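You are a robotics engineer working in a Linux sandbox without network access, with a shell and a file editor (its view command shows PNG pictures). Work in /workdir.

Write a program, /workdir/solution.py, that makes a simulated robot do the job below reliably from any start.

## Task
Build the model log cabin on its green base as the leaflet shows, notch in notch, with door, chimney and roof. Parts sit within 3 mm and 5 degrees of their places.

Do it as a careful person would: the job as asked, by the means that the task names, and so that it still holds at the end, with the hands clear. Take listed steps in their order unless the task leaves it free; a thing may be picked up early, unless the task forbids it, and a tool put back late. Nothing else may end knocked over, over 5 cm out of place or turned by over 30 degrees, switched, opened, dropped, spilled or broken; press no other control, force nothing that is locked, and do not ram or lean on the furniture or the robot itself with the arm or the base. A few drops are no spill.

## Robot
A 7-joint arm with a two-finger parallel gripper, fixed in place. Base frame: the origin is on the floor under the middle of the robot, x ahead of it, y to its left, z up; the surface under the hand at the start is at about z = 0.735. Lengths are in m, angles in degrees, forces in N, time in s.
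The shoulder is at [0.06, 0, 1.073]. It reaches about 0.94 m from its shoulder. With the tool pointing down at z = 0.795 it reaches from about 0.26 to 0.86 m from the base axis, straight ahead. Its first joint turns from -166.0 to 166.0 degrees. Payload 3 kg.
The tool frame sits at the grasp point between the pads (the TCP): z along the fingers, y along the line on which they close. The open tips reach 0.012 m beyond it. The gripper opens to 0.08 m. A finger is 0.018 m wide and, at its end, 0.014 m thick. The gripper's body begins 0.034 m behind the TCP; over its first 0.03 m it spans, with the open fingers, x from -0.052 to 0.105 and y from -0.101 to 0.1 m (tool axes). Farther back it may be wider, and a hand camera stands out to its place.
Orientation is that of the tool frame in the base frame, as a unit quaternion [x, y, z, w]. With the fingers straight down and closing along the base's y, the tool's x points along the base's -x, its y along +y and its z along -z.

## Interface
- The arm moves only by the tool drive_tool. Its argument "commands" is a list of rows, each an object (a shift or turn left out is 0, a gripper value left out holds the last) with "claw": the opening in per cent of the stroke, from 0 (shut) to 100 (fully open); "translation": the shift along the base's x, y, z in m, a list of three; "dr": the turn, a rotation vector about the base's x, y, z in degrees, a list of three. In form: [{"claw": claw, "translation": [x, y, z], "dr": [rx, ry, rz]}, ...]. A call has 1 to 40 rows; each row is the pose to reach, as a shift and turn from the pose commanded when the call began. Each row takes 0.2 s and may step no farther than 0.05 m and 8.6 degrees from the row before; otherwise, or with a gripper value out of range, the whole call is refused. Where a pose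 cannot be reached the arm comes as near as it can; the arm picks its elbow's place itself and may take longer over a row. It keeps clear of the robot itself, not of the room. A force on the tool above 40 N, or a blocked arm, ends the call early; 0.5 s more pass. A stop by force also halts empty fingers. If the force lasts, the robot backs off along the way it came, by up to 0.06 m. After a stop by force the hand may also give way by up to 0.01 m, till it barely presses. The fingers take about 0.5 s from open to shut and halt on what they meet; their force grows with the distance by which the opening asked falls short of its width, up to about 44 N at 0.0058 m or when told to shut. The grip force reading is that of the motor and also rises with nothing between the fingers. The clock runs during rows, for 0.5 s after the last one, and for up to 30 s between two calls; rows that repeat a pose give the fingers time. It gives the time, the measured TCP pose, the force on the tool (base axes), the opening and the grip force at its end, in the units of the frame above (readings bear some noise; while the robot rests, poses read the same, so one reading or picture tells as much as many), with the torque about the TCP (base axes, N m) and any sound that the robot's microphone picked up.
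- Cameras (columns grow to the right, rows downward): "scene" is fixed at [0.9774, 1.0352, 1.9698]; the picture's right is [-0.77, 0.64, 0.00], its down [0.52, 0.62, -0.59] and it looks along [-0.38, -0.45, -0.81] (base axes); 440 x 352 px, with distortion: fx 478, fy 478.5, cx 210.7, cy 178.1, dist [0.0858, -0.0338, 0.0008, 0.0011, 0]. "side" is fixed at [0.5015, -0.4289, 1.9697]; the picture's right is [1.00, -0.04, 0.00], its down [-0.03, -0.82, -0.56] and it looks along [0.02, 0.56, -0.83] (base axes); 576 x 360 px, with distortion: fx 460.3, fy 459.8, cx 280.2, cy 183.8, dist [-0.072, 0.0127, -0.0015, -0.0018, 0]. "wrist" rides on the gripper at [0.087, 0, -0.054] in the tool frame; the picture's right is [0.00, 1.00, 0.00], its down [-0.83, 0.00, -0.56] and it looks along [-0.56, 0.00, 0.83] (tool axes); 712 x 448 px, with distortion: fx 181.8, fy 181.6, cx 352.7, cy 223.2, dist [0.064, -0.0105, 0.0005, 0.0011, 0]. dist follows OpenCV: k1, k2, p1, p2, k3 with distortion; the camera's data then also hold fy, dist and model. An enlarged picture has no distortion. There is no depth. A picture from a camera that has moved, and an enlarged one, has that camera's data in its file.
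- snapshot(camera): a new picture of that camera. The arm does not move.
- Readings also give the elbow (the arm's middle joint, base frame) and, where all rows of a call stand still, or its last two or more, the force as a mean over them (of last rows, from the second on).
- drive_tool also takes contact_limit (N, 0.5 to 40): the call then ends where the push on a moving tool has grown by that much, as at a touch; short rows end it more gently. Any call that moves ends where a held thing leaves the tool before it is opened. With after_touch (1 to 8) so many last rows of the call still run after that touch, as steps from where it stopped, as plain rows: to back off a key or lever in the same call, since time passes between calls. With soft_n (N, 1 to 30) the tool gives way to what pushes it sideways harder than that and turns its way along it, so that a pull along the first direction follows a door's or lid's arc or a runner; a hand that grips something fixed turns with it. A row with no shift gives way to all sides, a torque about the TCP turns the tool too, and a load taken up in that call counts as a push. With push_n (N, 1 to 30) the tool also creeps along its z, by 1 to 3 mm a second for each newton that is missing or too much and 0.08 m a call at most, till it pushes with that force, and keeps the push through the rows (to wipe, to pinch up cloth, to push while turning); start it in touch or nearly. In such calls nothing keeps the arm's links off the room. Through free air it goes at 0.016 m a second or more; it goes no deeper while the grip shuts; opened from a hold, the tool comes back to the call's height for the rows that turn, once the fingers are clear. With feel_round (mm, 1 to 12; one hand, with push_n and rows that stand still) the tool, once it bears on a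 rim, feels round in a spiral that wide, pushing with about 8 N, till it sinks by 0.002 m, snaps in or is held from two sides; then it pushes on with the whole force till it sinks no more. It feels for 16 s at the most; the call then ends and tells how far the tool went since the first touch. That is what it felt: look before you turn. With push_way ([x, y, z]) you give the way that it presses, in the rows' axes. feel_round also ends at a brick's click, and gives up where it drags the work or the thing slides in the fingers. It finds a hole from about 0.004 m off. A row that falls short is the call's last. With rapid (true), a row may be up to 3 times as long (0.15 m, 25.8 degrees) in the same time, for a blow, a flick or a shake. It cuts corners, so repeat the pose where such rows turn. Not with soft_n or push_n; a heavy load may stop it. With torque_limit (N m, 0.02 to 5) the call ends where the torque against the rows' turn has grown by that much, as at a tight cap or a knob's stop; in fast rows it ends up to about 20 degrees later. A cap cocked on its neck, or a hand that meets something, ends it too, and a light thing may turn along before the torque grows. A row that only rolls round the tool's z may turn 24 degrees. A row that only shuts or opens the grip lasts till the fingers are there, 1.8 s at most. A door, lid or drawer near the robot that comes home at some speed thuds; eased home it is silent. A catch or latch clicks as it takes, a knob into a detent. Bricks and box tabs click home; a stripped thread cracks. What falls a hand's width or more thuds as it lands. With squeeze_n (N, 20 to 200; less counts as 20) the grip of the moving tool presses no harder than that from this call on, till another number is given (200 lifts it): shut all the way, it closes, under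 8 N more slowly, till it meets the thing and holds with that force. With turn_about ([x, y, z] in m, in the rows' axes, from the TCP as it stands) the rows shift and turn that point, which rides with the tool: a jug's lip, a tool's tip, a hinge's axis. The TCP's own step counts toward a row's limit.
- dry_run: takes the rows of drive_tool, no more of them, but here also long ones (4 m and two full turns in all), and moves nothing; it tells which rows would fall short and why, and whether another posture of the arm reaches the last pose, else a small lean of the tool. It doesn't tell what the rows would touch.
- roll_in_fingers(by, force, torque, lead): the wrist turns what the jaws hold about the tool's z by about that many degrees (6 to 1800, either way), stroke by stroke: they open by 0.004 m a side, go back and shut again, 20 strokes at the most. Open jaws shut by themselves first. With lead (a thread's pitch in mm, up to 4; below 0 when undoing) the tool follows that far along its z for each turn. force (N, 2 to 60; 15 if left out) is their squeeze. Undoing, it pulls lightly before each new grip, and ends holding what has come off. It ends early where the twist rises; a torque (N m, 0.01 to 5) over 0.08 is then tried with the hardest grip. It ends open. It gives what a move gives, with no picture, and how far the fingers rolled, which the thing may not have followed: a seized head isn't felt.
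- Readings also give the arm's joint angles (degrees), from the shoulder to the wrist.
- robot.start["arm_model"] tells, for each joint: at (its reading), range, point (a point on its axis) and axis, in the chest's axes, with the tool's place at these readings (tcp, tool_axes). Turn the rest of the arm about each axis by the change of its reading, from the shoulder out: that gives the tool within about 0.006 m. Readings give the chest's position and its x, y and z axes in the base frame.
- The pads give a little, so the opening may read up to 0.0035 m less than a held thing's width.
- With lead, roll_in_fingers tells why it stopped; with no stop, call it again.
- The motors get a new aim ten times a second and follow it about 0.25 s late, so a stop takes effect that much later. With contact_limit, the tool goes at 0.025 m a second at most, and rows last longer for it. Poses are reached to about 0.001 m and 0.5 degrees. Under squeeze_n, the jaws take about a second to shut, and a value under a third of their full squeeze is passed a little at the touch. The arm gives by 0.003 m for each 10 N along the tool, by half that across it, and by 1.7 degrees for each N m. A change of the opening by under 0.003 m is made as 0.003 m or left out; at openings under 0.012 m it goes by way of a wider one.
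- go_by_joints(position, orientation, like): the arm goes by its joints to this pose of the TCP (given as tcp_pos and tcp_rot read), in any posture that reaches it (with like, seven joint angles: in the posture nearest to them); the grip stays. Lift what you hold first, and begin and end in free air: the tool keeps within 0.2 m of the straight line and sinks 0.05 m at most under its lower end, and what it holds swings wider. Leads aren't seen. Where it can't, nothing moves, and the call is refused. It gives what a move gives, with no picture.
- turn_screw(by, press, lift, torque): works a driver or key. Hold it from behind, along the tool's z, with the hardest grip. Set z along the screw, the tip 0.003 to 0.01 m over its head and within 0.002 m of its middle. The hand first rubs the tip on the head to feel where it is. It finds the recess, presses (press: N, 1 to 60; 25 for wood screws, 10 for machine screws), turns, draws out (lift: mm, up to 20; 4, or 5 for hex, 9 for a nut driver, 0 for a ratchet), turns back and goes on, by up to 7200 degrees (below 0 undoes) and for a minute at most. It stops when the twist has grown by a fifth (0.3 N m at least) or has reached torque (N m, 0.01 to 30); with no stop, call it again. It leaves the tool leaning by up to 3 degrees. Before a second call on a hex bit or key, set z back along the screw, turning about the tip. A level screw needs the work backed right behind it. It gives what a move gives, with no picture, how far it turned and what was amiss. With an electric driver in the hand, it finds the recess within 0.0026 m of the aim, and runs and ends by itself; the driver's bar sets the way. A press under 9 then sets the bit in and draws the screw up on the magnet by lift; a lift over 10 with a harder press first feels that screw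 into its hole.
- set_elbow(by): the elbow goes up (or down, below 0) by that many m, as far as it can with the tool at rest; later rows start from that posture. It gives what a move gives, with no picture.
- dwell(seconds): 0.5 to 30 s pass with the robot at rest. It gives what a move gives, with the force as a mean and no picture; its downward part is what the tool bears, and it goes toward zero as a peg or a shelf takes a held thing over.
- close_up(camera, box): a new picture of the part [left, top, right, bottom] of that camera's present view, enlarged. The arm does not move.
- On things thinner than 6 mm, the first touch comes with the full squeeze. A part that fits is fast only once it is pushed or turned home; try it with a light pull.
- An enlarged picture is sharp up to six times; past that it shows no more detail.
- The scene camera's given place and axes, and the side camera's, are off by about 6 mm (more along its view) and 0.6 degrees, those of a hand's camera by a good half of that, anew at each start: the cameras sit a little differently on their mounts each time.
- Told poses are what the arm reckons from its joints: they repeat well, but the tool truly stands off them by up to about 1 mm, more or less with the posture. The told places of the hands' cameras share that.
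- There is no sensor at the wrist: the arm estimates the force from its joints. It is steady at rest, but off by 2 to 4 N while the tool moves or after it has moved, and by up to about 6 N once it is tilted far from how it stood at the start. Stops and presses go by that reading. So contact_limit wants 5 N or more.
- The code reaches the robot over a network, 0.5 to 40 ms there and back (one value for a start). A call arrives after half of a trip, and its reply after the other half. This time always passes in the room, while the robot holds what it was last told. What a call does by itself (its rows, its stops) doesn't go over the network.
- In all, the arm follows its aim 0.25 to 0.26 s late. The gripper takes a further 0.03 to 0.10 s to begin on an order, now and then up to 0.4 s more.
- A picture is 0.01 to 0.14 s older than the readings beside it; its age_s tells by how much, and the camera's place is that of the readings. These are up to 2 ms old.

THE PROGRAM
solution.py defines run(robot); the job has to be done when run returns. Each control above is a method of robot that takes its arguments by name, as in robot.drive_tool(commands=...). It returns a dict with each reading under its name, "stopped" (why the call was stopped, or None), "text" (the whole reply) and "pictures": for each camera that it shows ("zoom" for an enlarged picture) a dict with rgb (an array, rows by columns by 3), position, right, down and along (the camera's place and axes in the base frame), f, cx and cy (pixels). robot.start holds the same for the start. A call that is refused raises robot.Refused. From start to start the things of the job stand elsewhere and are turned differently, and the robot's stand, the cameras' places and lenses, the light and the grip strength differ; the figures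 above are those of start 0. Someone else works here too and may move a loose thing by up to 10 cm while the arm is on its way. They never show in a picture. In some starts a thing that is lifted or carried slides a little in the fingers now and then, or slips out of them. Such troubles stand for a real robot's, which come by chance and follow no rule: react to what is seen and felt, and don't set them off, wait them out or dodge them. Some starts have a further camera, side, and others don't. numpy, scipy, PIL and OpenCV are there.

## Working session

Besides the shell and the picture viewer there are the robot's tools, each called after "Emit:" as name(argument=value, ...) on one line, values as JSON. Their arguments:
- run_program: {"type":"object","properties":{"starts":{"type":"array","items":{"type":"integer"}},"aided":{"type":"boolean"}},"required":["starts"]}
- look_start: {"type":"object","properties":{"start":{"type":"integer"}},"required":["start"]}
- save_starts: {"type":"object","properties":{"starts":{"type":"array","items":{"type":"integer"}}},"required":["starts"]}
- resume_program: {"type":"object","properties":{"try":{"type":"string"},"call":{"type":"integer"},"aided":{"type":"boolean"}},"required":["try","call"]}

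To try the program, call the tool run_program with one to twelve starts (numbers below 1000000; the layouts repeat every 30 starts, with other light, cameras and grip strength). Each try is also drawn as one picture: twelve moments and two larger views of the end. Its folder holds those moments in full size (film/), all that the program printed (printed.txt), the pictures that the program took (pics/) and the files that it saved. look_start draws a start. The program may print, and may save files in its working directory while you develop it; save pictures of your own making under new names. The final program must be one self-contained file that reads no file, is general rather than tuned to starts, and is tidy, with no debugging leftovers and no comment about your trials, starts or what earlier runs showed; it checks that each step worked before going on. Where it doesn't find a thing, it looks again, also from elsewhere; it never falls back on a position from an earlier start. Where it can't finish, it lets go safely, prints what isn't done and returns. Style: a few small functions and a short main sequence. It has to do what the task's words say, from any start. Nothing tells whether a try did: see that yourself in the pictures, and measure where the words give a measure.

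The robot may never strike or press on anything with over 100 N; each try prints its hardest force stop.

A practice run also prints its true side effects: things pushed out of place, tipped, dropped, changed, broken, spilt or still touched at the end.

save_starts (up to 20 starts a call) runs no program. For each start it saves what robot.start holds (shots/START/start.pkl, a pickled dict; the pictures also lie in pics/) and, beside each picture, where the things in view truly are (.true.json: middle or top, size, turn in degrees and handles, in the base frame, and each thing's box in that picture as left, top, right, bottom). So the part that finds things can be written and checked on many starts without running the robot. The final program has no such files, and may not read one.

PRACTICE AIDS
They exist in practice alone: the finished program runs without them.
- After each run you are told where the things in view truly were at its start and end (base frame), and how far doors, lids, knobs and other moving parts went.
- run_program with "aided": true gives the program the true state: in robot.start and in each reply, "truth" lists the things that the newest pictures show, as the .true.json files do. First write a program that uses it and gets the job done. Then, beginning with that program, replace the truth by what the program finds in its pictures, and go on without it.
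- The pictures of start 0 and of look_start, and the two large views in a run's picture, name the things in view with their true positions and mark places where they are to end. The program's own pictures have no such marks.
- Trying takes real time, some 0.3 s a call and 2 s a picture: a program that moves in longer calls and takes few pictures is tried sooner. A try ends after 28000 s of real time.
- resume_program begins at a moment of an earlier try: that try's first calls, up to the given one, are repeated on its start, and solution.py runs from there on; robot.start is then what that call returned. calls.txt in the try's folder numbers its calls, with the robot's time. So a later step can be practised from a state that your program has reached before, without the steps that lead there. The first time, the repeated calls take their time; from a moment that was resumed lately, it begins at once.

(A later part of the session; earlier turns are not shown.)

View /workdir/tmp/scene0.png

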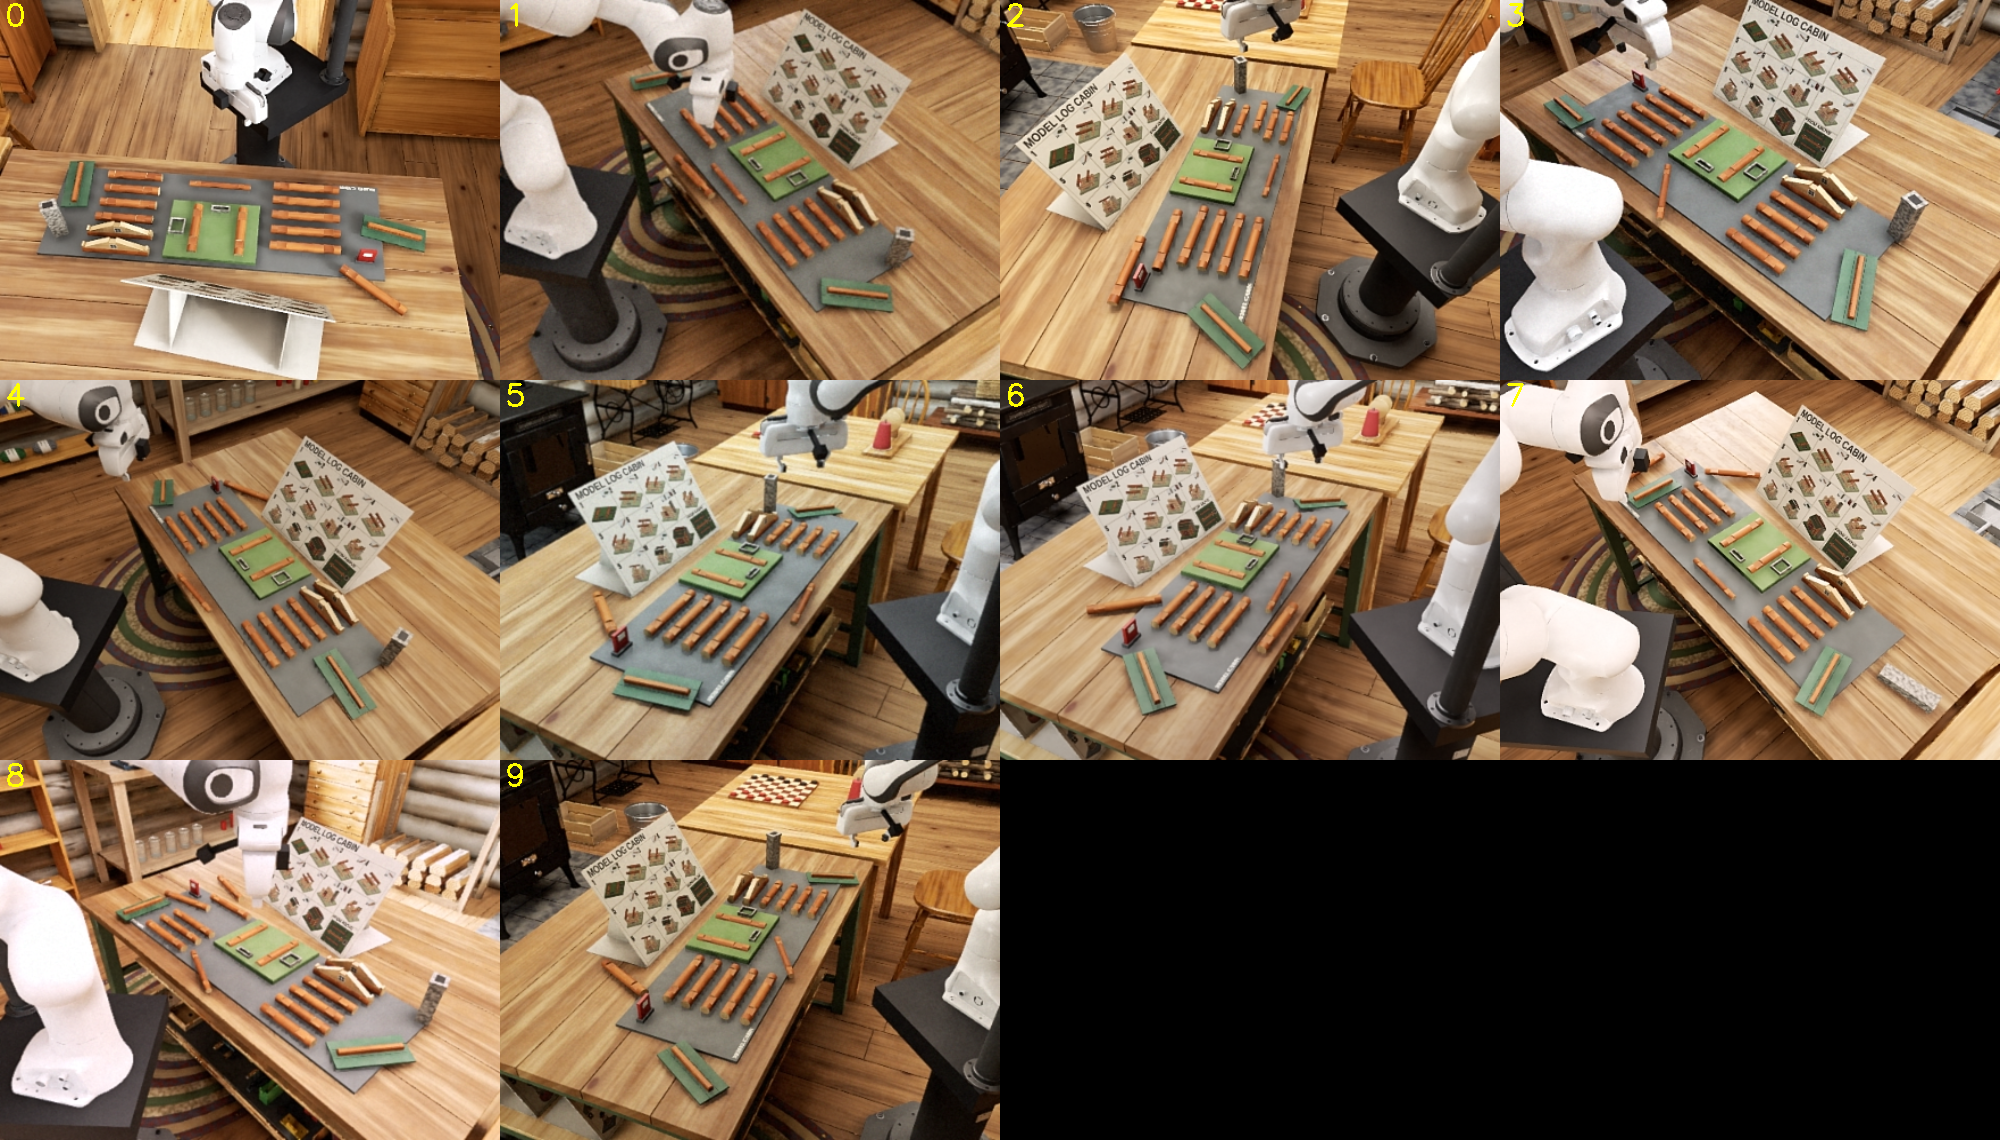

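View /workdir/runs/003_start1/pics/000_wrist.png

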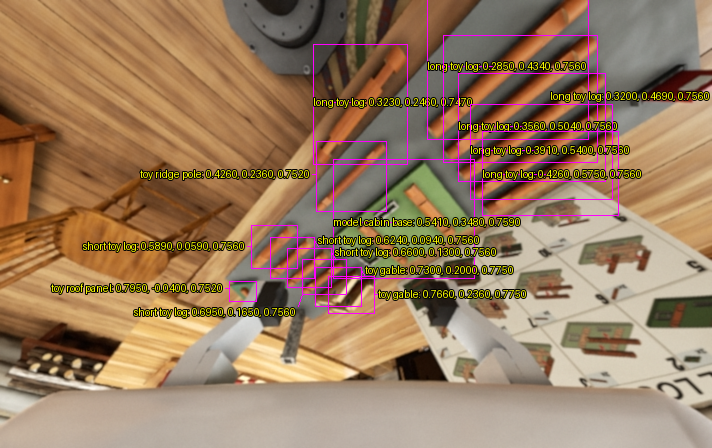

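View /workdir/tmp/scene1.png

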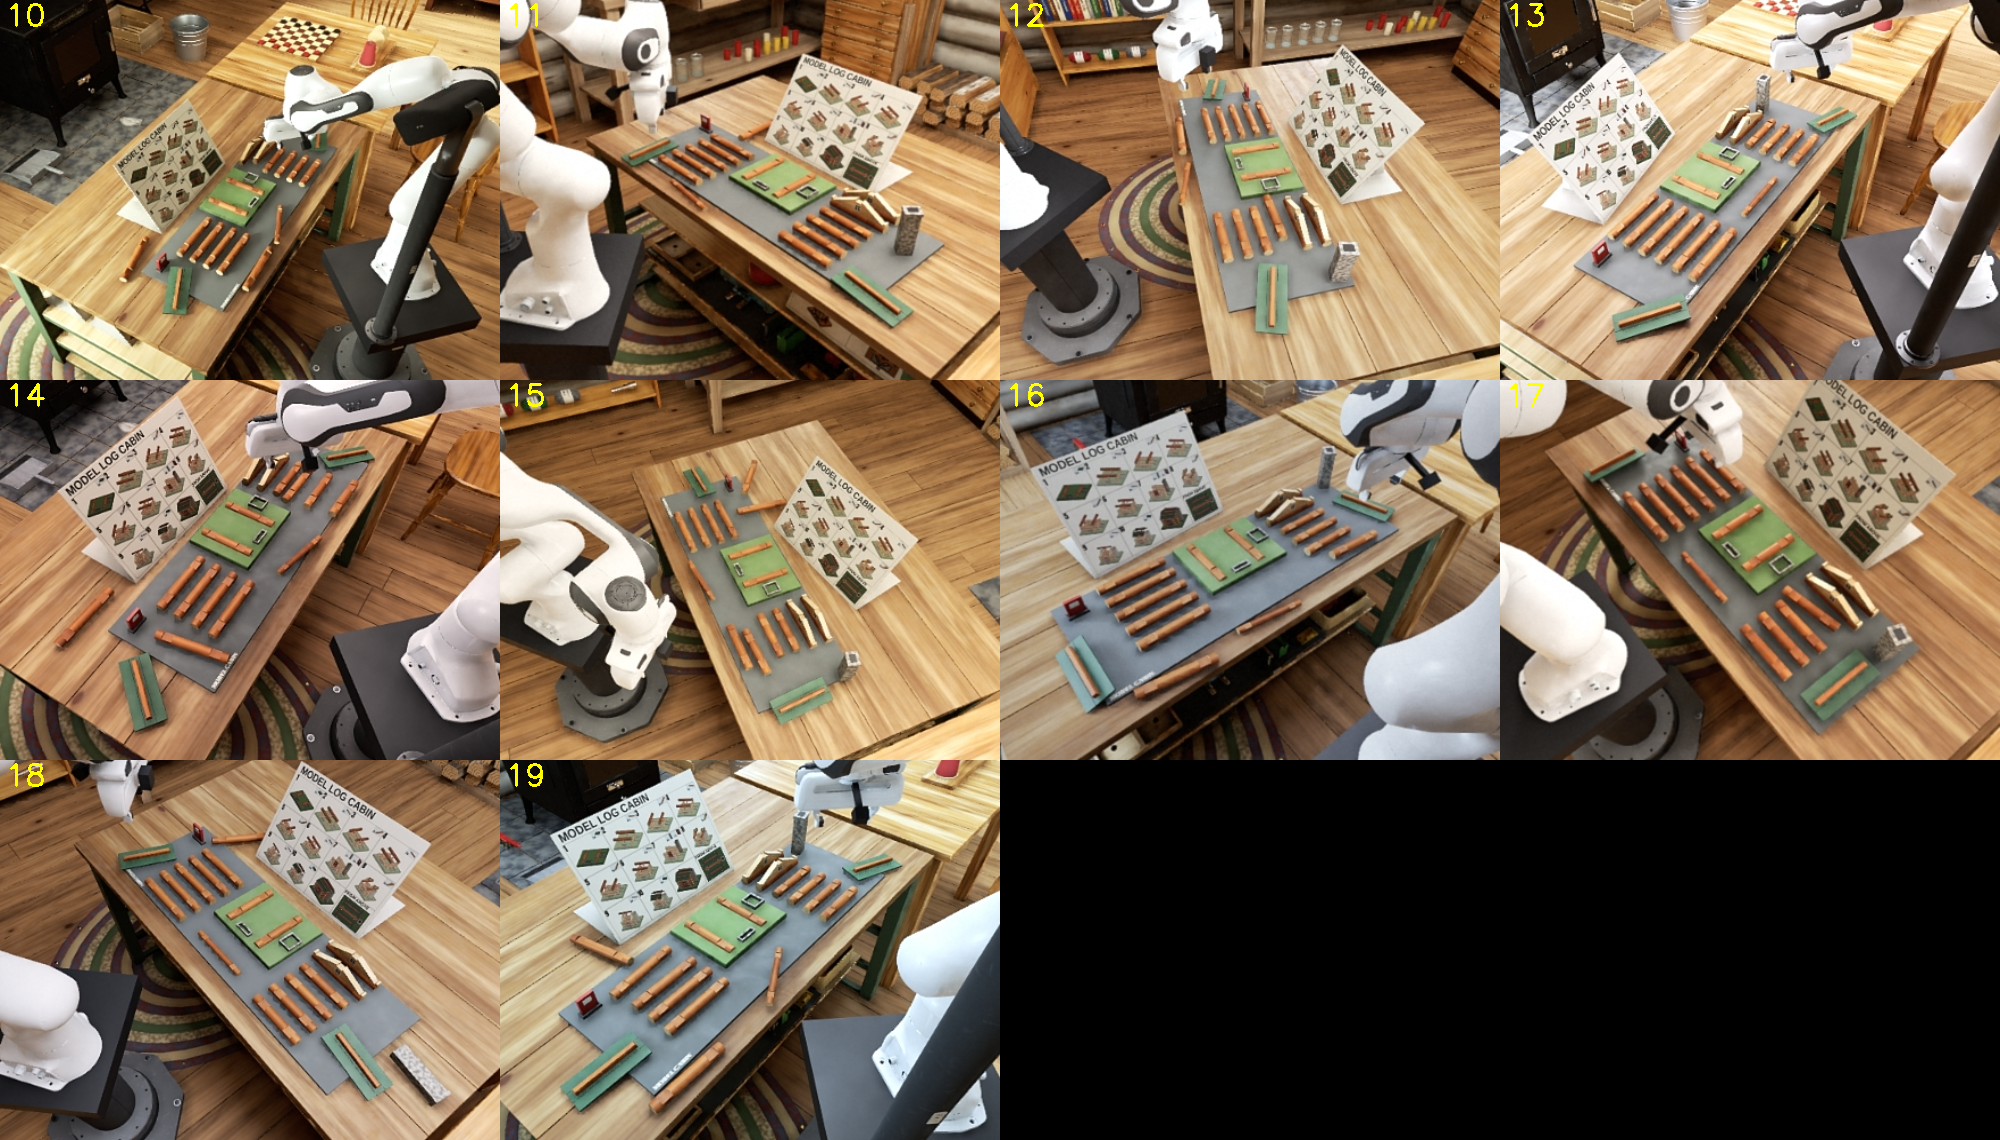

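View /workdir/tmp/scene2.png

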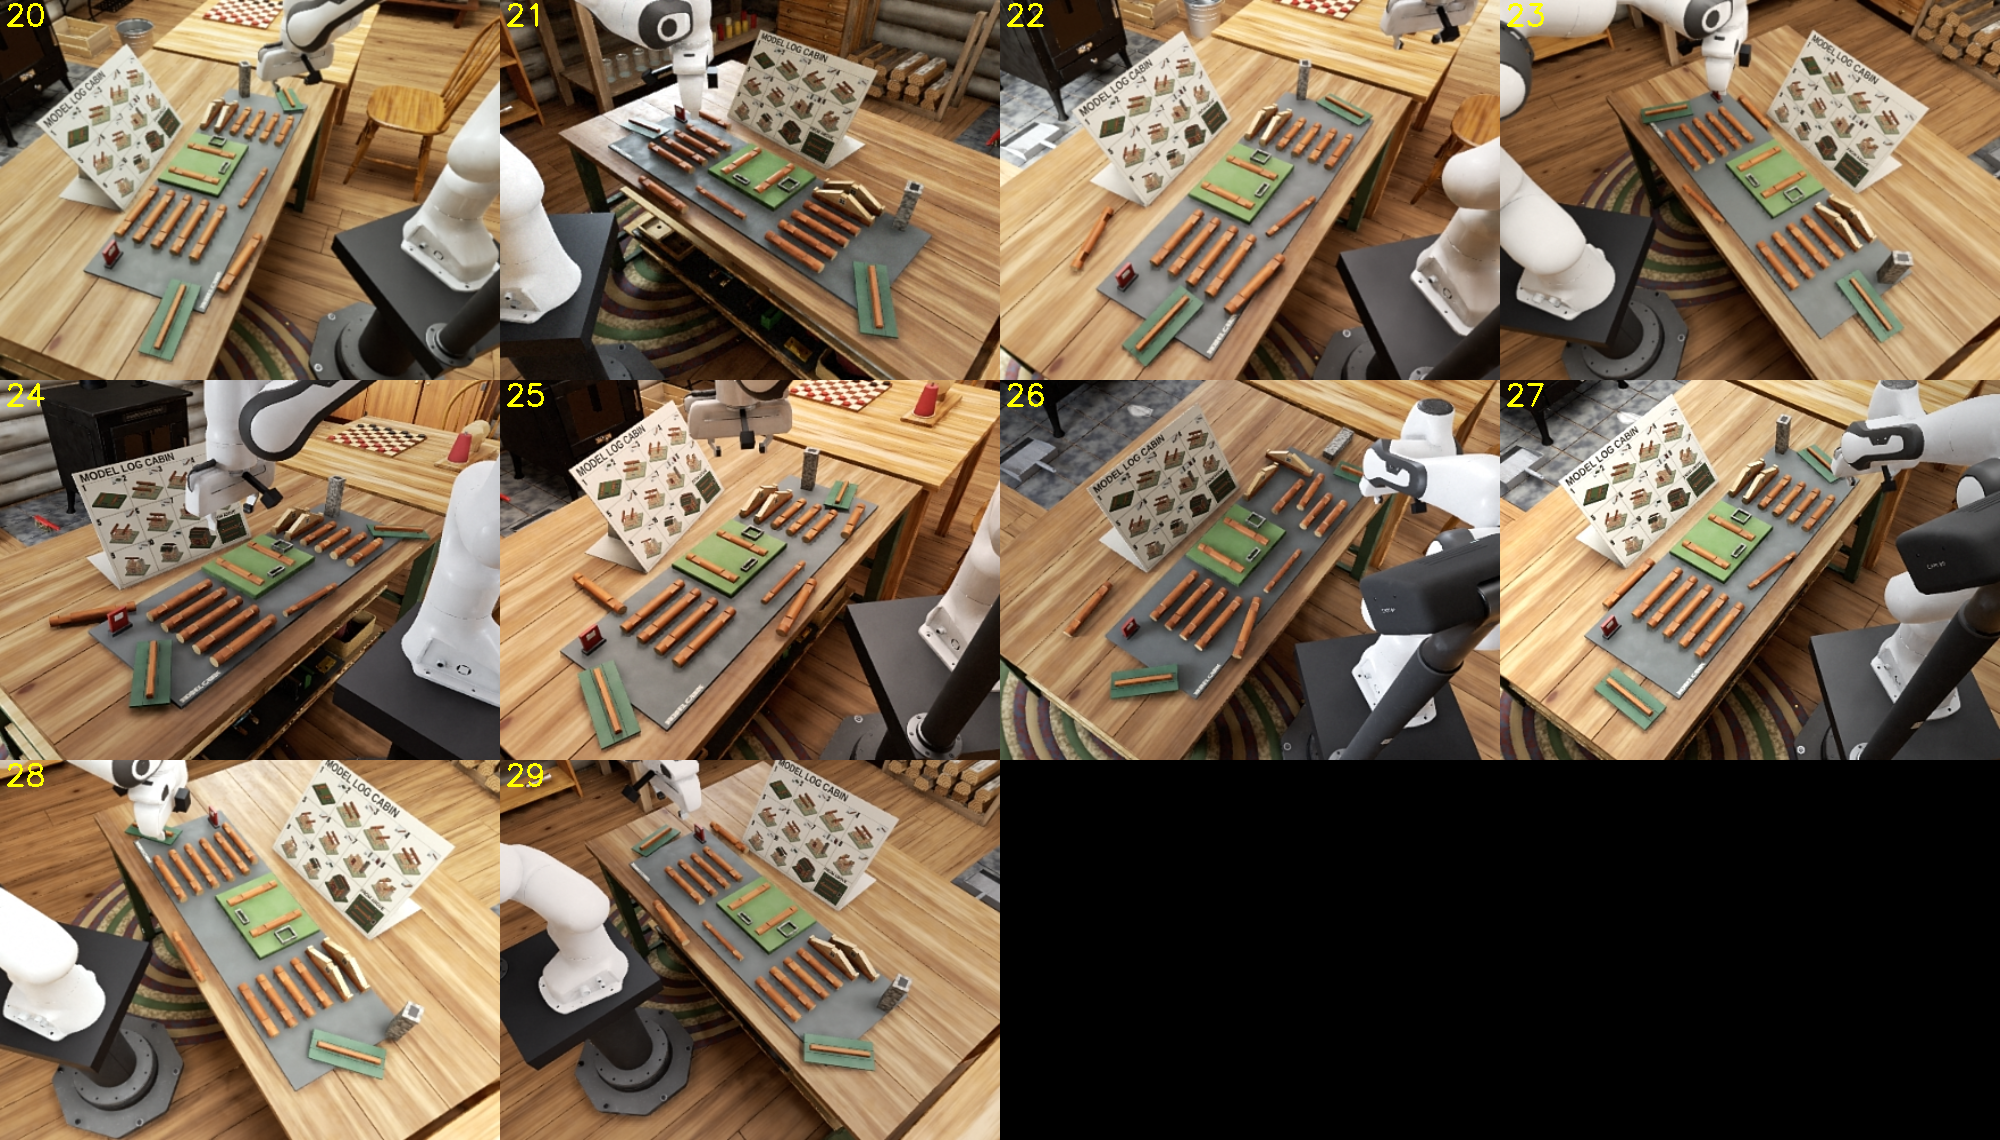

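```bash
cd /workdir && cat > truthlib.py <<'E'
import json,glob,numpy as np
def truth(s):
    out={}
    for c in ['scene','side','wrist']:
        for t in json.load(open(f'shots/{s}/pics/000_{c}.true.json'))['things']:
            out[(t['name'],tuple(t.get('centre',t.get('top',[0]))))]=t
    return list(out.values())
E
python3 -c "
from truthlib import *
import collections
for s in range(30):
    T=truth(s)
    b=[t for t in T if 'base' in t['name']][0]
    print(s,b['centre'],b['yaw'],b['size'],dict(collections.Counter(t['name'] for t in T)))
    a=np.radians(b['yaw']); R=np.array([[np.cos(a),np.sin(a)],[-np.sin(a),np.cos(a)]])
    if s in (0,3,7,12,18,26):
      for t in T:
        print('    ',t['name'],np.round(R@(np.array(t['centre'][:2])-b['centre'][:2]),3),t['centre'][2],t['size'],round(t['yaw']-b['yaw']),t['tilt'],[k for k in t if k not in ('name','centre','size','yaw','tilt','foot_top_z','box')])
"
```

```text
0 [0.541, 0.418, 0.759] -45.0 [0.237, 0.184, 0.03] {'model cabin base': 1, 'long toy log': 6, 'short toy log': 4, 'toy gable': 2, 'toy roof panel': 2, 'toy ridge pole': 1}
     model cabin base [0. 0.] 0.759 [0.237, 0.184, 0.03] 0 0 []
     long toy log [-0.242 -0.17 ] 0.756 [0.18, 0.023, 0.023] 0 0 []
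     long toy log [-0.242 -0.12 ] 0.756 [0.18, 0.023, 0.023] 0 0 []
     short toy log [ 0.238 -0.17 ] 0.756 [0.15, 0.023, 0.023] 0 0 []
     short toy log [ 0.238 -0.12 ] 0.756 [0.15, 0.023, 0.023] 0 0 []
     long toy log [-0.243 -0.07 ] 0.756 [0.18, 0.023, 0.023] 0 0 []
     long toy log [-0.242 -0.02 ] 0.756 [0.18, 0.023, 0.023] 0 0 []
     short toy log [ 0.238 -0.07 ] 0.756 [0.15, 0.023, 0.023] 0 0 []
     short toy log [ 0.238 -0.02 ] 0.756 [0.15, 0.023, 0.023] 0 0 []
     long toy log [-0.242  0.03 ] 0.756 [0.18, 0.023, 0.023] 0 0 []
     long toy log [-0.408  0.135] 0.752 [0.18, 0.023, 0.023] -35 3 []
     toy gable [0.238 0.03 ] 0.775 [0.166, 0.023, 0.062] 0 0 []
     toy roof panel [-0.473 -0.042] 0.752 [0.165, 0.07, 0.024] 170 6 []
     toy gable [0.238 0.08 ] 0.775 [0.166, 0.023, 0.062] 0 0 []
     toy roof panel [ 0.39 -0.13] 0.756 [0.165, 0.07, 0.024] -83 0 []
     toy ridge pole [-0.002 -0.161] 0.752 [0.17, 0.015, 0.015] 0 0 []
1 [0.541, 0.348, 0.759] -45.0 [0.237, 0.184, 0.03] {'model cabin base': 1, 'long toy log': 6, 'short toy log': 4, 'toy gable': 2, 'toy roof panel': 2, 'toy ridge pole': 1}
2 [0.429, 0.462, 0.759] -46.0 [0.237, 0.184, 0.03] {'model cabin base': 1, 'long toy log': 6, 'short toy log': 4, 'toy gable': 2, 'toy roof panel': 2, 'toy ridge pole': 1}
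3 [0.528, 0.063, 0.759] -90.0 [0.237, 0.184, 0.03] {'model cabin base': 1, 'long toy log': 6, 'short toy log': 4, 'toy gable': 2, 'toy roof panel': 2, 'toy ridge pole': 1}
     model cabin base [0. 0.] 0.759 [0.237, 0.184, 0.03] 0 0 []
     long toy log [-0.242 -0.17 ] 0.756 [0.18, 0.023, 0.023] 0 0 []
     long toy log [-0.242 -0.12 ] 0.756 [0.18, 0.023, 0.023] 0 0 []
     short toy log [ 0.238 -0.17 ] 0.756 [0.15, 0.023, 0.023] 0 0 []
     short toy log [ 0.238 -0.12 ] 0.756 [0.15, 0.023, 0.023] 0 0 []
     long toy log [-0.242 -0.07 ] 0.756 [0.18, 0.023, 0.023] 0 0 []
     long toy log [-0.242 -0.02 ] 0.756 [0.18, 0.023, 0.023] 0 0 []
     short toy log [ 0.238 -0.07 ] 0.756 [0.15, 0.023, 0.023] 0 0 []
     short toy log [ 0.238 -0.02 ] 0.756 [0.15, 0.023, 0.023] 0 0 []
     long toy log [-0.242  0.03 ] 0.756 [0.18, 0.023, 0.023] 0 0 []
     long toy log [-0.242  0.08 ] 0.756 [0.18, 0.023, 0.023] 0 0 []
     toy gable [0.238 0.03 ] 0.775 [0.166, 0.023, 0.062] 0 0 []
     toy roof panel [-0.448 -0.154] 0.752 [0.165, 0.07, 0.024] 173 6 []
     toy gable [0.238 0.08 ] 0.775 [0.166, 0.023, 0.062] 0 0 []
     toy roof panel [ 0.442 -0.102] 0.753 [0.165, 0.07, 0.024] 115 8 []
     toy ridge pole [-0.034 -0.183] 0.752 [0.17, 0.015, 0.015] -49 0 []
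4 [0.541, 0.418, 0.759] -45.0 [0.237, 0.184, 0.03] {'model cabin base': 1, 'long toy log': 6, 'short toy log': 4, 'toy gable': 2, 'toy roof panel': 2, 'toy ridge pole': 1}
5 [0.399, 0.489, 0.759] -45.0 [0.237, 0.184, 0.03] {'model cabin base': 1, 'long toy log': 6, 'short toy log': 4, 'toy gable': 2, 'toy roof panel': 2, 'toy ridge pole': 1}
6 [0.47, 0.418, 0.759] -45.0 [0.237, 0.184, 0.03] {'model cabin base': 1, 'long toy log': 6, 'short toy log': 4, 'toy gable': 2, 'toy roof panel': 2, 'toy ridge pole': 1}
7 [0.367, 0.447, 0.759] -45.0 [0.237, 0.184, 0.03] {'model cabin base': 1, 'long toy log': 6, 'short toy log': 4, 'toy gable': 2, 'toy roof panel': 2, 'toy ridge pole': 1}
     model cabin base [0. 0.] 0.759 [0.237, 0.184, 0.03] 0 0 []
     long toy log [-0.518 -0.054] 0.747 [0.18, 0.023, 0.023] 98 0 []
     long toy log [-0.242 -0.12 ] 0.756 [0.18, 0.023, 0.023] 0 0 []
     short toy log [ 0.238 -0.169] 0.756 [0.15, 0.023, 0.023] 0 0 []
     short toy log [ 0.238 -0.12 ] 0.756 [0.15, 0.023, 0.023] 0 0 []
     long toy log [-0.242 -0.071] 0.756 [0.18, 0.023, 0.023] 0 0 []
     long toy log [-0.242 -0.02 ] 0.756 [0.18, 0.023, 0.023] 0 0 []
     short toy log [ 0.238 -0.07 ] 0.756 [0.15, 0.023, 0.023] 0 0 []
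     short toy log [ 0.238 -0.019] 0.756 [0.15, 0.023, 0.023] 0 0 []
     long toy log [-0.242  0.03 ] 0.756 [0.18, 0.023, 0.023] 0 0 []
     long toy log [-0.305  0.155] 0.752 [0.18, 0.023, 0.023] 48 3 []
     toy gable [0.238 0.03 ] 0.775 [0.166, 0.023, 0.062] 0 0 []
     toy roof panel [-0.394 -0.094] 0.756 [0.165, 0.07, 0.024] 90 0 []
     toy gable [0.238 0.081] 0.775 [0.166, 0.023, 0.062] 0 0 []
     toy roof panel [ 0.395 -0.144] 0.756 [0.165, 0.07, 0.024] -72 0 []
     toy ridge pole [-0.001 -0.16 ] 0.752 [0.17, 0.015, 0.015] 0 0 []
8 [0.404, 0.41, 0.759] -45.0 [0.237, 0.184, 0.03] {'model cabin base': 1, 'long toy log': 6, 'short toy log': 4, 'toy gable': 2, 'toy roof panel': 2, 'toy ridge pole': 1}
9 [0.505, 0.454, 0.759] -45.0 [0.237, 0.184, 0.03] {'model cabin base': 1, 'long toy log': 6, 'short toy log': 4, 'toy gable': 2, 'toy roof panel': 2, 'toy ridge pole': 1}
10 [0.47, 0.418, 0.759] -45.0 [0.237, 0.184, 0.03] {'model cabin base': 1, 'long toy log': 6, 'short toy log': 4, 'toy gable': 2, 'toy roof panel': 2, 'toy ridge pole': 1}
11 [0.505, 0.454, 0.759] -45.0 [0.237, 0.184, 0.03] {'model cabin base': 1, 'long toy log': 6, 'short toy log': 4, 'toy gable': 2, 'toy roof panel': 2, 'toy ridge pole': 1}
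12 [0.541, 0.489, 0.759] -45.0 [0.237, 0.184, 0.03] {'model cabin base': 1, 'long toy log': 6, 'short toy log': 4, 'toy gable': 2, 'toy roof panel': 2, 'toy ridge pole': 1}
     model cabin base [0. 0.] 0.759 [0.237, 0.184, 0.03] 0 0 []
     long toy log [-0.218 -0.218] 0.747 [0.18, 0.023, 0.023] -3 0 []
     long toy log [-0.242 -0.12 ] 0.756 [0.18, 0.023, 0.023] 0 0 []
     short toy log [ 0.238 -0.17 ] 0.756 [0.15, 0.023, 0.023] 0 0 []
     short toy log [ 0.238 -0.121] 0.756 [0.15, 0.023, 0.023] 0 0 []
     long toy log [-0.242 -0.071] 0.756 [0.18, 0.023, 0.023] 0 0 []
     long toy log [-0.242 -0.02 ] 0.756 [0.18, 0.023, 0.023] 0 0 []
     short toy log [ 0.238 -0.07 ] 0.756 [0.15, 0.023, 0.023] 0 0 []
     short toy log [ 0.205 -0.021] 0.756 [0.15, 0.023, 0.023] 0 0 []
     long toy log [-0.242  0.03 ] 0.756 [0.18, 0.023, 0.023] 0 0 []
     long toy log [-0.242  0.079] 0.756 [0.18, 0.023, 0.023] 0 0 []
     toy gable [0.238 0.03 ] 0.775 [0.166, 0.023, 0.062] 0 0 []
     toy roof panel [-0.472 -0.052] 0.752 [0.165, 0.07, 0.024] -18 6 []
     toy gable [0.238 0.08 ] 0.775 [0.166, 0.023, 0.062] 0 0 []
     toy roof panel [ 0.426 -0.095] 0.752 [0.165, 0.07, 0.024] 162 6 []
     toy ridge pole [ 0.009 -0.235] 0.743 [0.17, 0.015, 0.015] 166 180 []
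13 [0.47, 0.489, 0.759] -45.0 [0.237, 0.184, 0.03] {'model cabin base': 1, 'long toy log': 6, 'short toy log': 4, 'toy gable': 2, 'toy roof panel': 2, 'toy ridge pole': 1}
14 [0.541, 0.348, 0.759] -45.0 [0.237, 0.184, 0.03] {'model cabin base': 1, 'long toy log': 6, 'short toy log': 4, 'toy gable': 2, 'toy roof panel': 2, 'toy ridge pole': 1}
15 [0.505, 0.383, 0.759] -45.0 [0.237, 0.184, 0.03] {'model cabin base': 1, 'long toy log': 6, 'short toy log': 4, 'toy gable': 2, 'toy roof panel': 2, 'toy ridge pole': 1}
16 [0.678, -0.087, 0.759] -90.0 [0.237, 0.184, 0.03] {'model cabin base': 1, 'long toy log': 6, 'short toy log': 4, 'toy gable': 2, 'toy roof panel': 2, 'toy ridge pole': 1}
17 [0.528, 0.013, 0.759] -90.0 [0.237, 0.184, 0.03] {'model cabin base': 1, 'long toy log': 6, 'short toy log': 4, 'toy gable': 2, 'toy roof panel': 2, 'toy ridge pole': 1}
18 [0.472, 0.415, 0.759] -45.0 [0.237, 0.184, 0.03] {'model cabin base': 1, 'long toy log': 6, 'short toy log': 4, 'toy gable': 2, 'toy roof panel': 2, 'toy ridge pole': 1}
     model cabin base [0. 0.] 0.759 [0.237, 0.184, 0.03] 0 0 []
     long toy log [-0.243 -0.168] 0.756 [0.18, 0.023, 0.023] 0 0 []
     long toy log [-0.243 -0.118] 0.756 [0.18, 0.023, 0.023] 0 0 []
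     short toy log [ 0.237 -0.172] 0.756 [0.15, 0.023, 0.023] 0 0 []
     short toy log [ 0.238 -0.122] 0.756 [0.15, 0.023, 0.023] 0 0 []
     long toy log [-0.242 -0.068] 0.756 [0.18, 0.023, 0.023] 0 0 []
     long toy log [-0.242 -0.018] 0.756 [0.18, 0.023, 0.023] 0 0 []
     short toy log [ 0.238 -0.071] 0.756 [0.15, 0.023, 0.023] 0 0 []
     short toy log [ 0.238 -0.022] 0.756 [0.15, 0.023, 0.023] 0 0 []
     long toy log [-0.241  0.032] 0.756 [0.18, 0.023, 0.023] 0 0 []
     long toy log [-0.313  0.157] 0.752 [0.18, 0.023, 0.023] -118 3 []
     toy gable [0.239 0.028] 0.775 [0.166, 0.023, 0.062] 0 0 []
     toy roof panel [-0.422 -0.115] 0.756 [0.165, 0.07, 0.024] -112 0 []
     toy gable [0.239 0.078] 0.775 [0.166, 0.023, 0.062] 0 0 []
     toy roof panel [ 0.421 -0.098] 0.752 [0.165, 0.07, 0.024] -7 6 []
     toy ridge pole [-0.003 -0.16 ] 0.752 [0.17, 0.015, 0.015] 0 0 []
19 [0.47, 0.348, 0.759] -45.0 [0.237, 0.184, 0.03] {'model cabin base': 1, 'long toy log': 6, 'short toy log': 4, 'toy gable': 2, 'toy roof panel': 2, 'toy ridge pole': 1}
20 [0.541, 0.418, 0.759] -45.0 [0.237, 0.184, 0.03] {'model cabin base': 1, 'long toy log': 6, 'short toy log': 4, 'toy gable': 2, 'toy roof panel': 2, 'toy ridge pole': 1}
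21 [0.541, 0.348, 0.759] -45.0 [0.237, 0.184, 0.03] {'model cabin base': 1, 'long toy log': 6, 'short toy log': 4, 'toy gable': 2, 'toy roof panel': 2, 'toy ridge pole': 1}
22 [0.434, 0.383, 0.759] -45.0 [0.237, 0.184, 0.03] {'model cabin base': 1, 'long toy log': 6, 'short toy log': 4, 'toy gable': 2, 'toy roof panel': 2, 'toy ridge pole': 1}
23 [0.47, 0.418, 0.759] -45.0 [0.237, 0.184, 0.03] {'model cabin base': 1, 'long toy log': 6, 'short toy log': 4, 'toy gable': 2, 'toy roof panel': 2, 'toy ridge pole': 1}
24 [0.528, 0.013, 0.759] -90.0 [0.237, 0.184, 0.03] {'model cabin base': 1, 'long toy log': 6, 'short toy log': 4, 'toy gable': 2, 'toy roof panel': 2, 'toy ridge pole': 1}
25 [0.364, 0.454, 0.759] -45.0 [0.237, 0.184, 0.03] {'model cabin base': 1, 'long toy log': 6, 'short toy log': 4, 'toy gable': 2, 'toy roof panel': 2, 'toy ridge pole': 1}
26 [0.505, 0.312, 0.759] -45.0 [0.237, 0.184, 0.03] {'model cabin base': 1, 'long toy log': 6, 'short toy log': 4, 'toy gable': 2, 'toy roof panel': 2, 'toy ridge pole': 1}
     model cabin base [0. 0.] 0.759 [0.237, 0.184, 0.03] 0 0 []
     long toy log [-0.209 -0.185] 0.756 [0.18, 0.023, 0.023] 198 0 []
     long toy log [-0.241 -0.12 ] 0.756 [0.18, 0.023, 0.023] 0 0 []
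     short toy log [ 0.239 -0.17 ] 0.756 [0.15, 0.023, 0.023] 0 0 []
     short toy log [ 0.238 -0.12 ] 0.756 [0.15, 0.023, 0.023] 0 0 []
     long toy log [-0.242 -0.069] 0.756 [0.18, 0.023, 0.023] 0 0 []
     long toy log [-0.242 -0.02 ] 0.756 [0.18, 0.023, 0.023] 0 0 []
     short toy log [ 0.296 -0.065] 0.756 [0.15, 0.023, 0.023] 7 0 []
     short toy log [ 0.238 -0.019] 0.756 [0.15, 0.023, 0.023] 0 0 []
     long toy log [-0.241  0.03 ] 0.756 [0.18, 0.023, 0.023] 0 0 []
     long toy log [-0.404  0.192] 0.747 [0.18, 0.023, 0.023] 7 0 []
     toy gable [0.356 0.053] 0.775 [0.166, 0.023, 0.062] -89 0 []
     toy roof panel [-0.479 -0.068] 0.752 [0.165, 0.07, 0.024] -48 6 []
     toy gable [0.238 0.08 ] 0.775 [0.166, 0.023, 0.062] 0 0 []
     toy roof panel [ 0.446 -0.156] 0.752 [0.165, 0.07, 0.024] 100 6 []
     toy ridge pole [-0.001 -0.16 ] 0.752 [0.17, 0.015, 0.015] 0 0 []
27 [0.505, 0.383, 0.759] -45.0 [0.237, 0.184, 0.03] {'model cabin base': 1, 'long toy log': 6, 'short toy log': 4, 'toy gable': 2, 'toy roof panel': 2, 'toy ridge pole': 1}
28 [0.434, 0.383, 0.759] -45.0 [0.237, 0.184, 0.03] {'model cabin base': 1, 'long toy log': 6, 'short toy log': 4, 'toy gable': 2, 'toy roof panel': 2, 'toy ridge pole': 1}
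29 [0.528, -0.137, 0.759] -90.0 [0.237, 0.184, 0.03] {'model cabin base': 1, 'long toy log': 6, 'short toy log': 4, 'toy gable': 2, 'toy roof panel': 2, 'toy ridge pole': 1}
```

```bash
cd /workdir && cat > solution.py <<'E'
import numpy as np, cv2
def proj(p, X):
    d=np.array(X)-p['position']
    z=d@p['along']
    return p['cx']+p['f']*(d@p['right'])/z, p['cy']+p['f']*(d@p['down'])/z
def run(robot):
    r=robot.close_up(camera='scene', box=[180,0,345,150])
    print(r['text']); print({k:(v if k!='rgb' else v.shape) for k,v in r['pictures']['zoom'].items()})
    for box in ([190,20,270,90],[255,35,335,105],[185,65,265,135],[245,80,325,150],[140,105,260,200],[100,55,140,90],[325,170,385,240],[240,145,320,205],[280,220,350,310]):
        r=robot.close_up(camera='scene', box=box)
        print(r['t'], r['pictures']['zoom']['rgb'].shape, r['pictures']['zoom']['f'])
    r=robot.drive_tool(commands=[{'translation':[0,-0.04,0]},{'translation':[0,-0.08,0]},{'translation':[0,-0.12,0]},{'translation':[0,-0.16,0]}])
    print(r['text']); print(r.keys(), r['pictures'].keys())
    print(robot.start.get('truth'))
    print(dir(robot))
    r=robot.close_up(camera='wrist', box=[256,120,456,246])
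    print({k:(v if k!='rgb' else v.shape) for k,v in r['pictures']['zoom'].items()})
    print(r.get('truth'))
    r=robot.snapshot(camera='wrist')
    print(r['text'])
E
```

```text
(no output)
```

Emit:
run_program(starts=[3], aided=true)

```text
start 3: the program crashed; ended at 0 s after 2 calls; force stops 0; side effects: none; picture: runs/004_start3/film.png
truly, at the start (base frame, m): model cabin base middle [0.528, 0.063, 0.759], turned -90.0 degrees; long toy log middle [0.358, 0.305, 0.756], turned -90.0 degrees; long toy log middle [0.408, 0.305, 0.756], turned -90.0 degrees; short toy log middle [0.358, -0.175, 0.756], turned -90.0 degrees; short toy log middle [0.408, -0.175, 0.756], turned -90.0 degrees; long toy log middle [0.458, 0.305, 0.756], turned -90.0 degrees; long toy log middle [0.508, 0.305, 0.756], turned -90.0 degrees; short toy log middle [0.458, -0.175, 0.756], turned -90.0 degrees; short toy log middle [0.508, -0.175, 0.756], turned -90.0 degrees; long toy log middle [0.558, 0.305, 0.756], turned -90.0 degrees; long toy log middle [0.608, 0.305, 0.756], turned -90.0 degrees; toy gable middle [0.558, -0.175, 0.775], turned -90.0 degrees; toy roof panel middle [0.374, 0.511, 0.752], turned 83.0 degrees; toy gable middle [0.608, -0.175, 0.775], turned -90.0 degrees; toy roof panel middle [0.426, -0.379, 0.753], turned 25.0 degrees; toy ridge pole middle [0.345, 0.097, 0.752], turned -139.0 degrees
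truly, at the end (base frame, m): model cabin base middle [0.528, 0.063, 0.759], turned -90.0 degrees; long toy log middle [0.358, 0.305, 0.756], turned -90.0 degrees; long toy log middle [0.408, 0.305, 0.756], turned -90.0 degrees; short toy log middle [0.358, -0.175, 0.756], turned -90.0 degrees; short toy log middle [0.408, -0.175, 0.756], turned -90.0 degrees; long toy log middle [0.458, 0.305, 0.756], turned -90.0 degrees; long toy log middle [0.508, 0.305, 0.756], turned -90.0 degrees; short toy log middle [0.458, -0.175, 0.756], turned -90.0 degrees; short toy log middle [0.508, -0.175, 0.756], turned -90.0 degrees; long toy log middle [0.558, 0.305, 0.756], turned -90.0 degrees; long toy log middle [0.608, 0.305, 0.756], turned -90.0 degrees; toy gable middle [0.558, -0.175, 0.775], turned -90.0 degrees; toy roof panel middle [0.374, 0.511, 0.752], turned 83.0 degrees; toy gable middle [0.608, -0.175, 0.775], turned -90.0 degrees; toy roof panel middle [0.426, -0.379, 0.753], turned 25.0 degrees; toy ridge pole middle [0.345, 0.097, 0.752], turned -139.0 degrees
2.38 times; it has an f, cx and cy of its own
{'position': array([-0.052 , -0.4925,  1.6002]), 'right': array([ 0.6708, -0.7417,  0.    ]), 'down': array([-0.5714, -0.5168, -0.6374]), 'along': array([ 0.4728,  0.4276, -0.7705]), 'f': 968.5, 'cx': 98.4, 'cy': 416.8, 'age_s': 0.103, 'rgb': (351, 440, 3)}
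Traceback (most recent call last):
  File "solution.py", line 11, in run
    print(r['t'], r['pictures']['zoom']['rgb'].shape, r['pictures']['zoom']['f'])
          ~^^^^^
KeyError: 't'
```

```bash
cd /workdir && sed -i "s/print(r\['t'\], /print(r.keys(), /" solution.py
```

```text
(no output)
```

Emit:
run_program(starts=[3], aided=true)

```text
start 3: the program ran to its end; ended at 2 s after 13 calls; force stops 0; side effects: none; picture: runs/005_start3/film.png
truly, at the start (base frame, m): model cabin base middle [0.528, 0.063, 0.759], turned -90.0 degrees; long toy log middle [0.358, 0.305, 0.756], turned -90.0 degrees; long toy log middle [0.408, 0.305, 0.756], turned -90.0 degrees; short toy log middle [0.358, -0.175, 0.756], turned -90.0 degrees; short toy log middle [0.408, -0.175, 0.756], turned -90.0 degrees; long toy log middle [0.458, 0.305, 0.756], turned -90.0 degrees; long toy log middle [0.508, 0.305, 0.756], turned -90.0 degrees; short toy log middle [0.458, -0.175, 0.756], turned -90.0 degrees; short toy log middle [0.508, -0.175, 0.756], turned -90.0 degrees; long toy log middle [0.558, 0.305, 0.756], turned -90.0 degrees; long toy log middle [0.608, 0.305, 0.756], turned -90.0 degrees; toy gable middle [0.558, -0.175, 0.775], turned -90.0 degrees; toy roof panel middle [0.374, 0.511, 0.752], turned 83.0 degrees; toy gable middle [0.608, -0.175, 0.775], turned -90.0 degrees; toy roof panel middle [0.426, -0.379, 0.753], turned 25.0 degrees; toy ridge pole middle [0.345, 0.097, 0.752], turned -139.0 degrees
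truly, at the end (base frame, m): model cabin base middle [0.528, 0.063, 0.759], turned -90.0 degrees; long toy log middle [0.358, 0.305, 0.756], turned -90.0 degrees; long toy log middle [0.408, 0.305, 0.756], turned -90.0 degrees; short toy log middle [0.358, -0.175, 0.756], turned -90.0 degrees; short toy log middle [0.408, -0.175, 0.756], turned -90.0 degrees; long toy log middle [0.458, 0.305, 0.756], turned -90.0 degrees; long toy log middle [0.508, 0.305, 0.756], turned -90.0 degrees; short toy log middle [0.458, -0.175, 0.756], turned -90.0 degrees; short toy log middle [0.508, -0.175, 0.756], turned -90.0 degrees; long toy log middle [0.558, 0.305, 0.756], turned -90.0 degrees; long toy log middle [0.608, 0.305, 0.756], turned -90.0 degrees; toy gable middle [0.558, -0.175, 0.775], turned -90.0 degrees; toy roof panel middle [0.374, 0.511, 0.752], turned 83.0 degrees; toy gable middle [0.608, -0.175, 0.775], turned -90.0 degrees; toy roof panel middle [0.426, -0.379, 0.753], turned 25.0 degrees; toy ridge pole middle [0.345, 0.097, 0.752], turned -139.0 degrees
'down': array([ 8.252e-01, -5.000e-04,  5.647e-01]), 'along': array([ 0.5647,  0.0024, -0.8253]), 'f': 657.2, 'cx': 345.2, 'cy': 366.6, 'age_s': 0.032, 'rgb': (449, 712, 3)}
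[{'name': 'model cabin base', 'centre': [0.528, 0.063, 0.759], 'size': [0.237, 0.184, 0.03], 'yaw': -90.0, 'tilt': 0, 'foot_top_z': [0.744, 0.774]}, {'name': 'long toy log', 'centre': [0.358, 0.305, 0.756], 'size': [0.18, 0.023, 0.023], 'yaw': -90.0, 'tilt': 0, 'foot_top_z': [0.744, 0.767]}, {'name': 'long toy log', 'centre': [0.408, 0.305, 0.756], 'size': [0.18, 0.023, 0.023], 'yaw': -90.0, 'tilt': 0, 'foot_top_z': [0.744, 0.767]}, {'name': 'short toy log', 'centre': [0.358, -0.175, 0.756], 'size': [0.15, 0.023, 0.023], 'yaw': -90.0, 'tilt': 0, 'foot_top_z': [0.744, 0.767]}, {'name': 'short toy log', 'centre': [0.408, -0.175, 0.756], 'size': [0.15, 0.023, 0.023], 'yaw': -90.0, 'tilt': 0, 'foot_top_z': [0.744, 0.767]}, {'name': 'long toy log', 'centre': [0.458, 0.305, 0.756], 'size': [0.18, 0.023, 0.023], 'yaw': -90.0, 'tilt': 0, 'foot_top_z': [0.744, 0.767]}, {'name': 'long toy log', 'centre': [0.508, 0.305, 0.756], 'size': [0.18, 0.023, 0.023], 'yaw': -90.0, 'tilt': 0, 'foot_top_z': [0.744, 0.767]}, {'name': 'short toy log', 'centre': [0.458, -0.175, 0.756], 'size': [0.15, 0.023, 0.023], 'yaw': -90.0, 'tilt': 0, 'foot_top_z': [0.744, 0.767]}, {'name': 'short toy log', 'centre': [0.508, -0.175, 0.756], 'size': [0.15, 0.023, 0.023], 'yaw': -90.0, 'tilt': 0, 'foot_top_z': [0.744, 0.767]}, {'name': 'long toy log', 'centre': [0.558, 0.305, 0.756], 'size': [0.18, 0.023, 0.023], 'yaw': -90.0, 'tilt': 0, 'foot_top_z': [0.744, 0.767]}, {'name': 'long toy log', 'centre': [0.608, 0.305, 0.756], 'size': [0.18, 0.023, 0.023], 'yaw': -90.0, 'tilt': 0, 'foot_top_z': [0.744, 0.767]}, {'name': 'toy gable', 'centre': [0.558, -0.175, 0.775], 'size': [0.166, 0.023, 0.062], 'yaw': -90.0, 'tilt': 0, 'foot_top_z': [0.744, 0.806]}, {'name': 'toy roof panel', 'centre': [0.374, 0.511, 0.752], 'size':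 [0.165, 0.07, 0.024], 'yaw': 83.0, 'tilt': 6, 'foot_top_z': [0.732, 0.772]}, {'name': 'toy gable', 'centre': [0.608, -0.175, 0.775], 'size': [0.166, 0.023, 0.062], 'yaw': -90.0, 'tilt': 0, 'foot_top_z': [0.744, 0.806]}, {'name': 'toy roof panel', 'centre': [0.426, -0.379, 0.753], 'size': [0.165, 0.07, 0.024], 'yaw': 25.0, 'tilt': 8, 'foot_top_z': [0.73, 0.776]}, {'name': 'toy ridge pole', 'centre': [0.345, 0.097, 0.752], 'size': [0.17, 0.015, 0.015], 'yaw': -139.0, 'tilt': 0, 'foot_top_z': [0.744, 0.759]}]
taken
```

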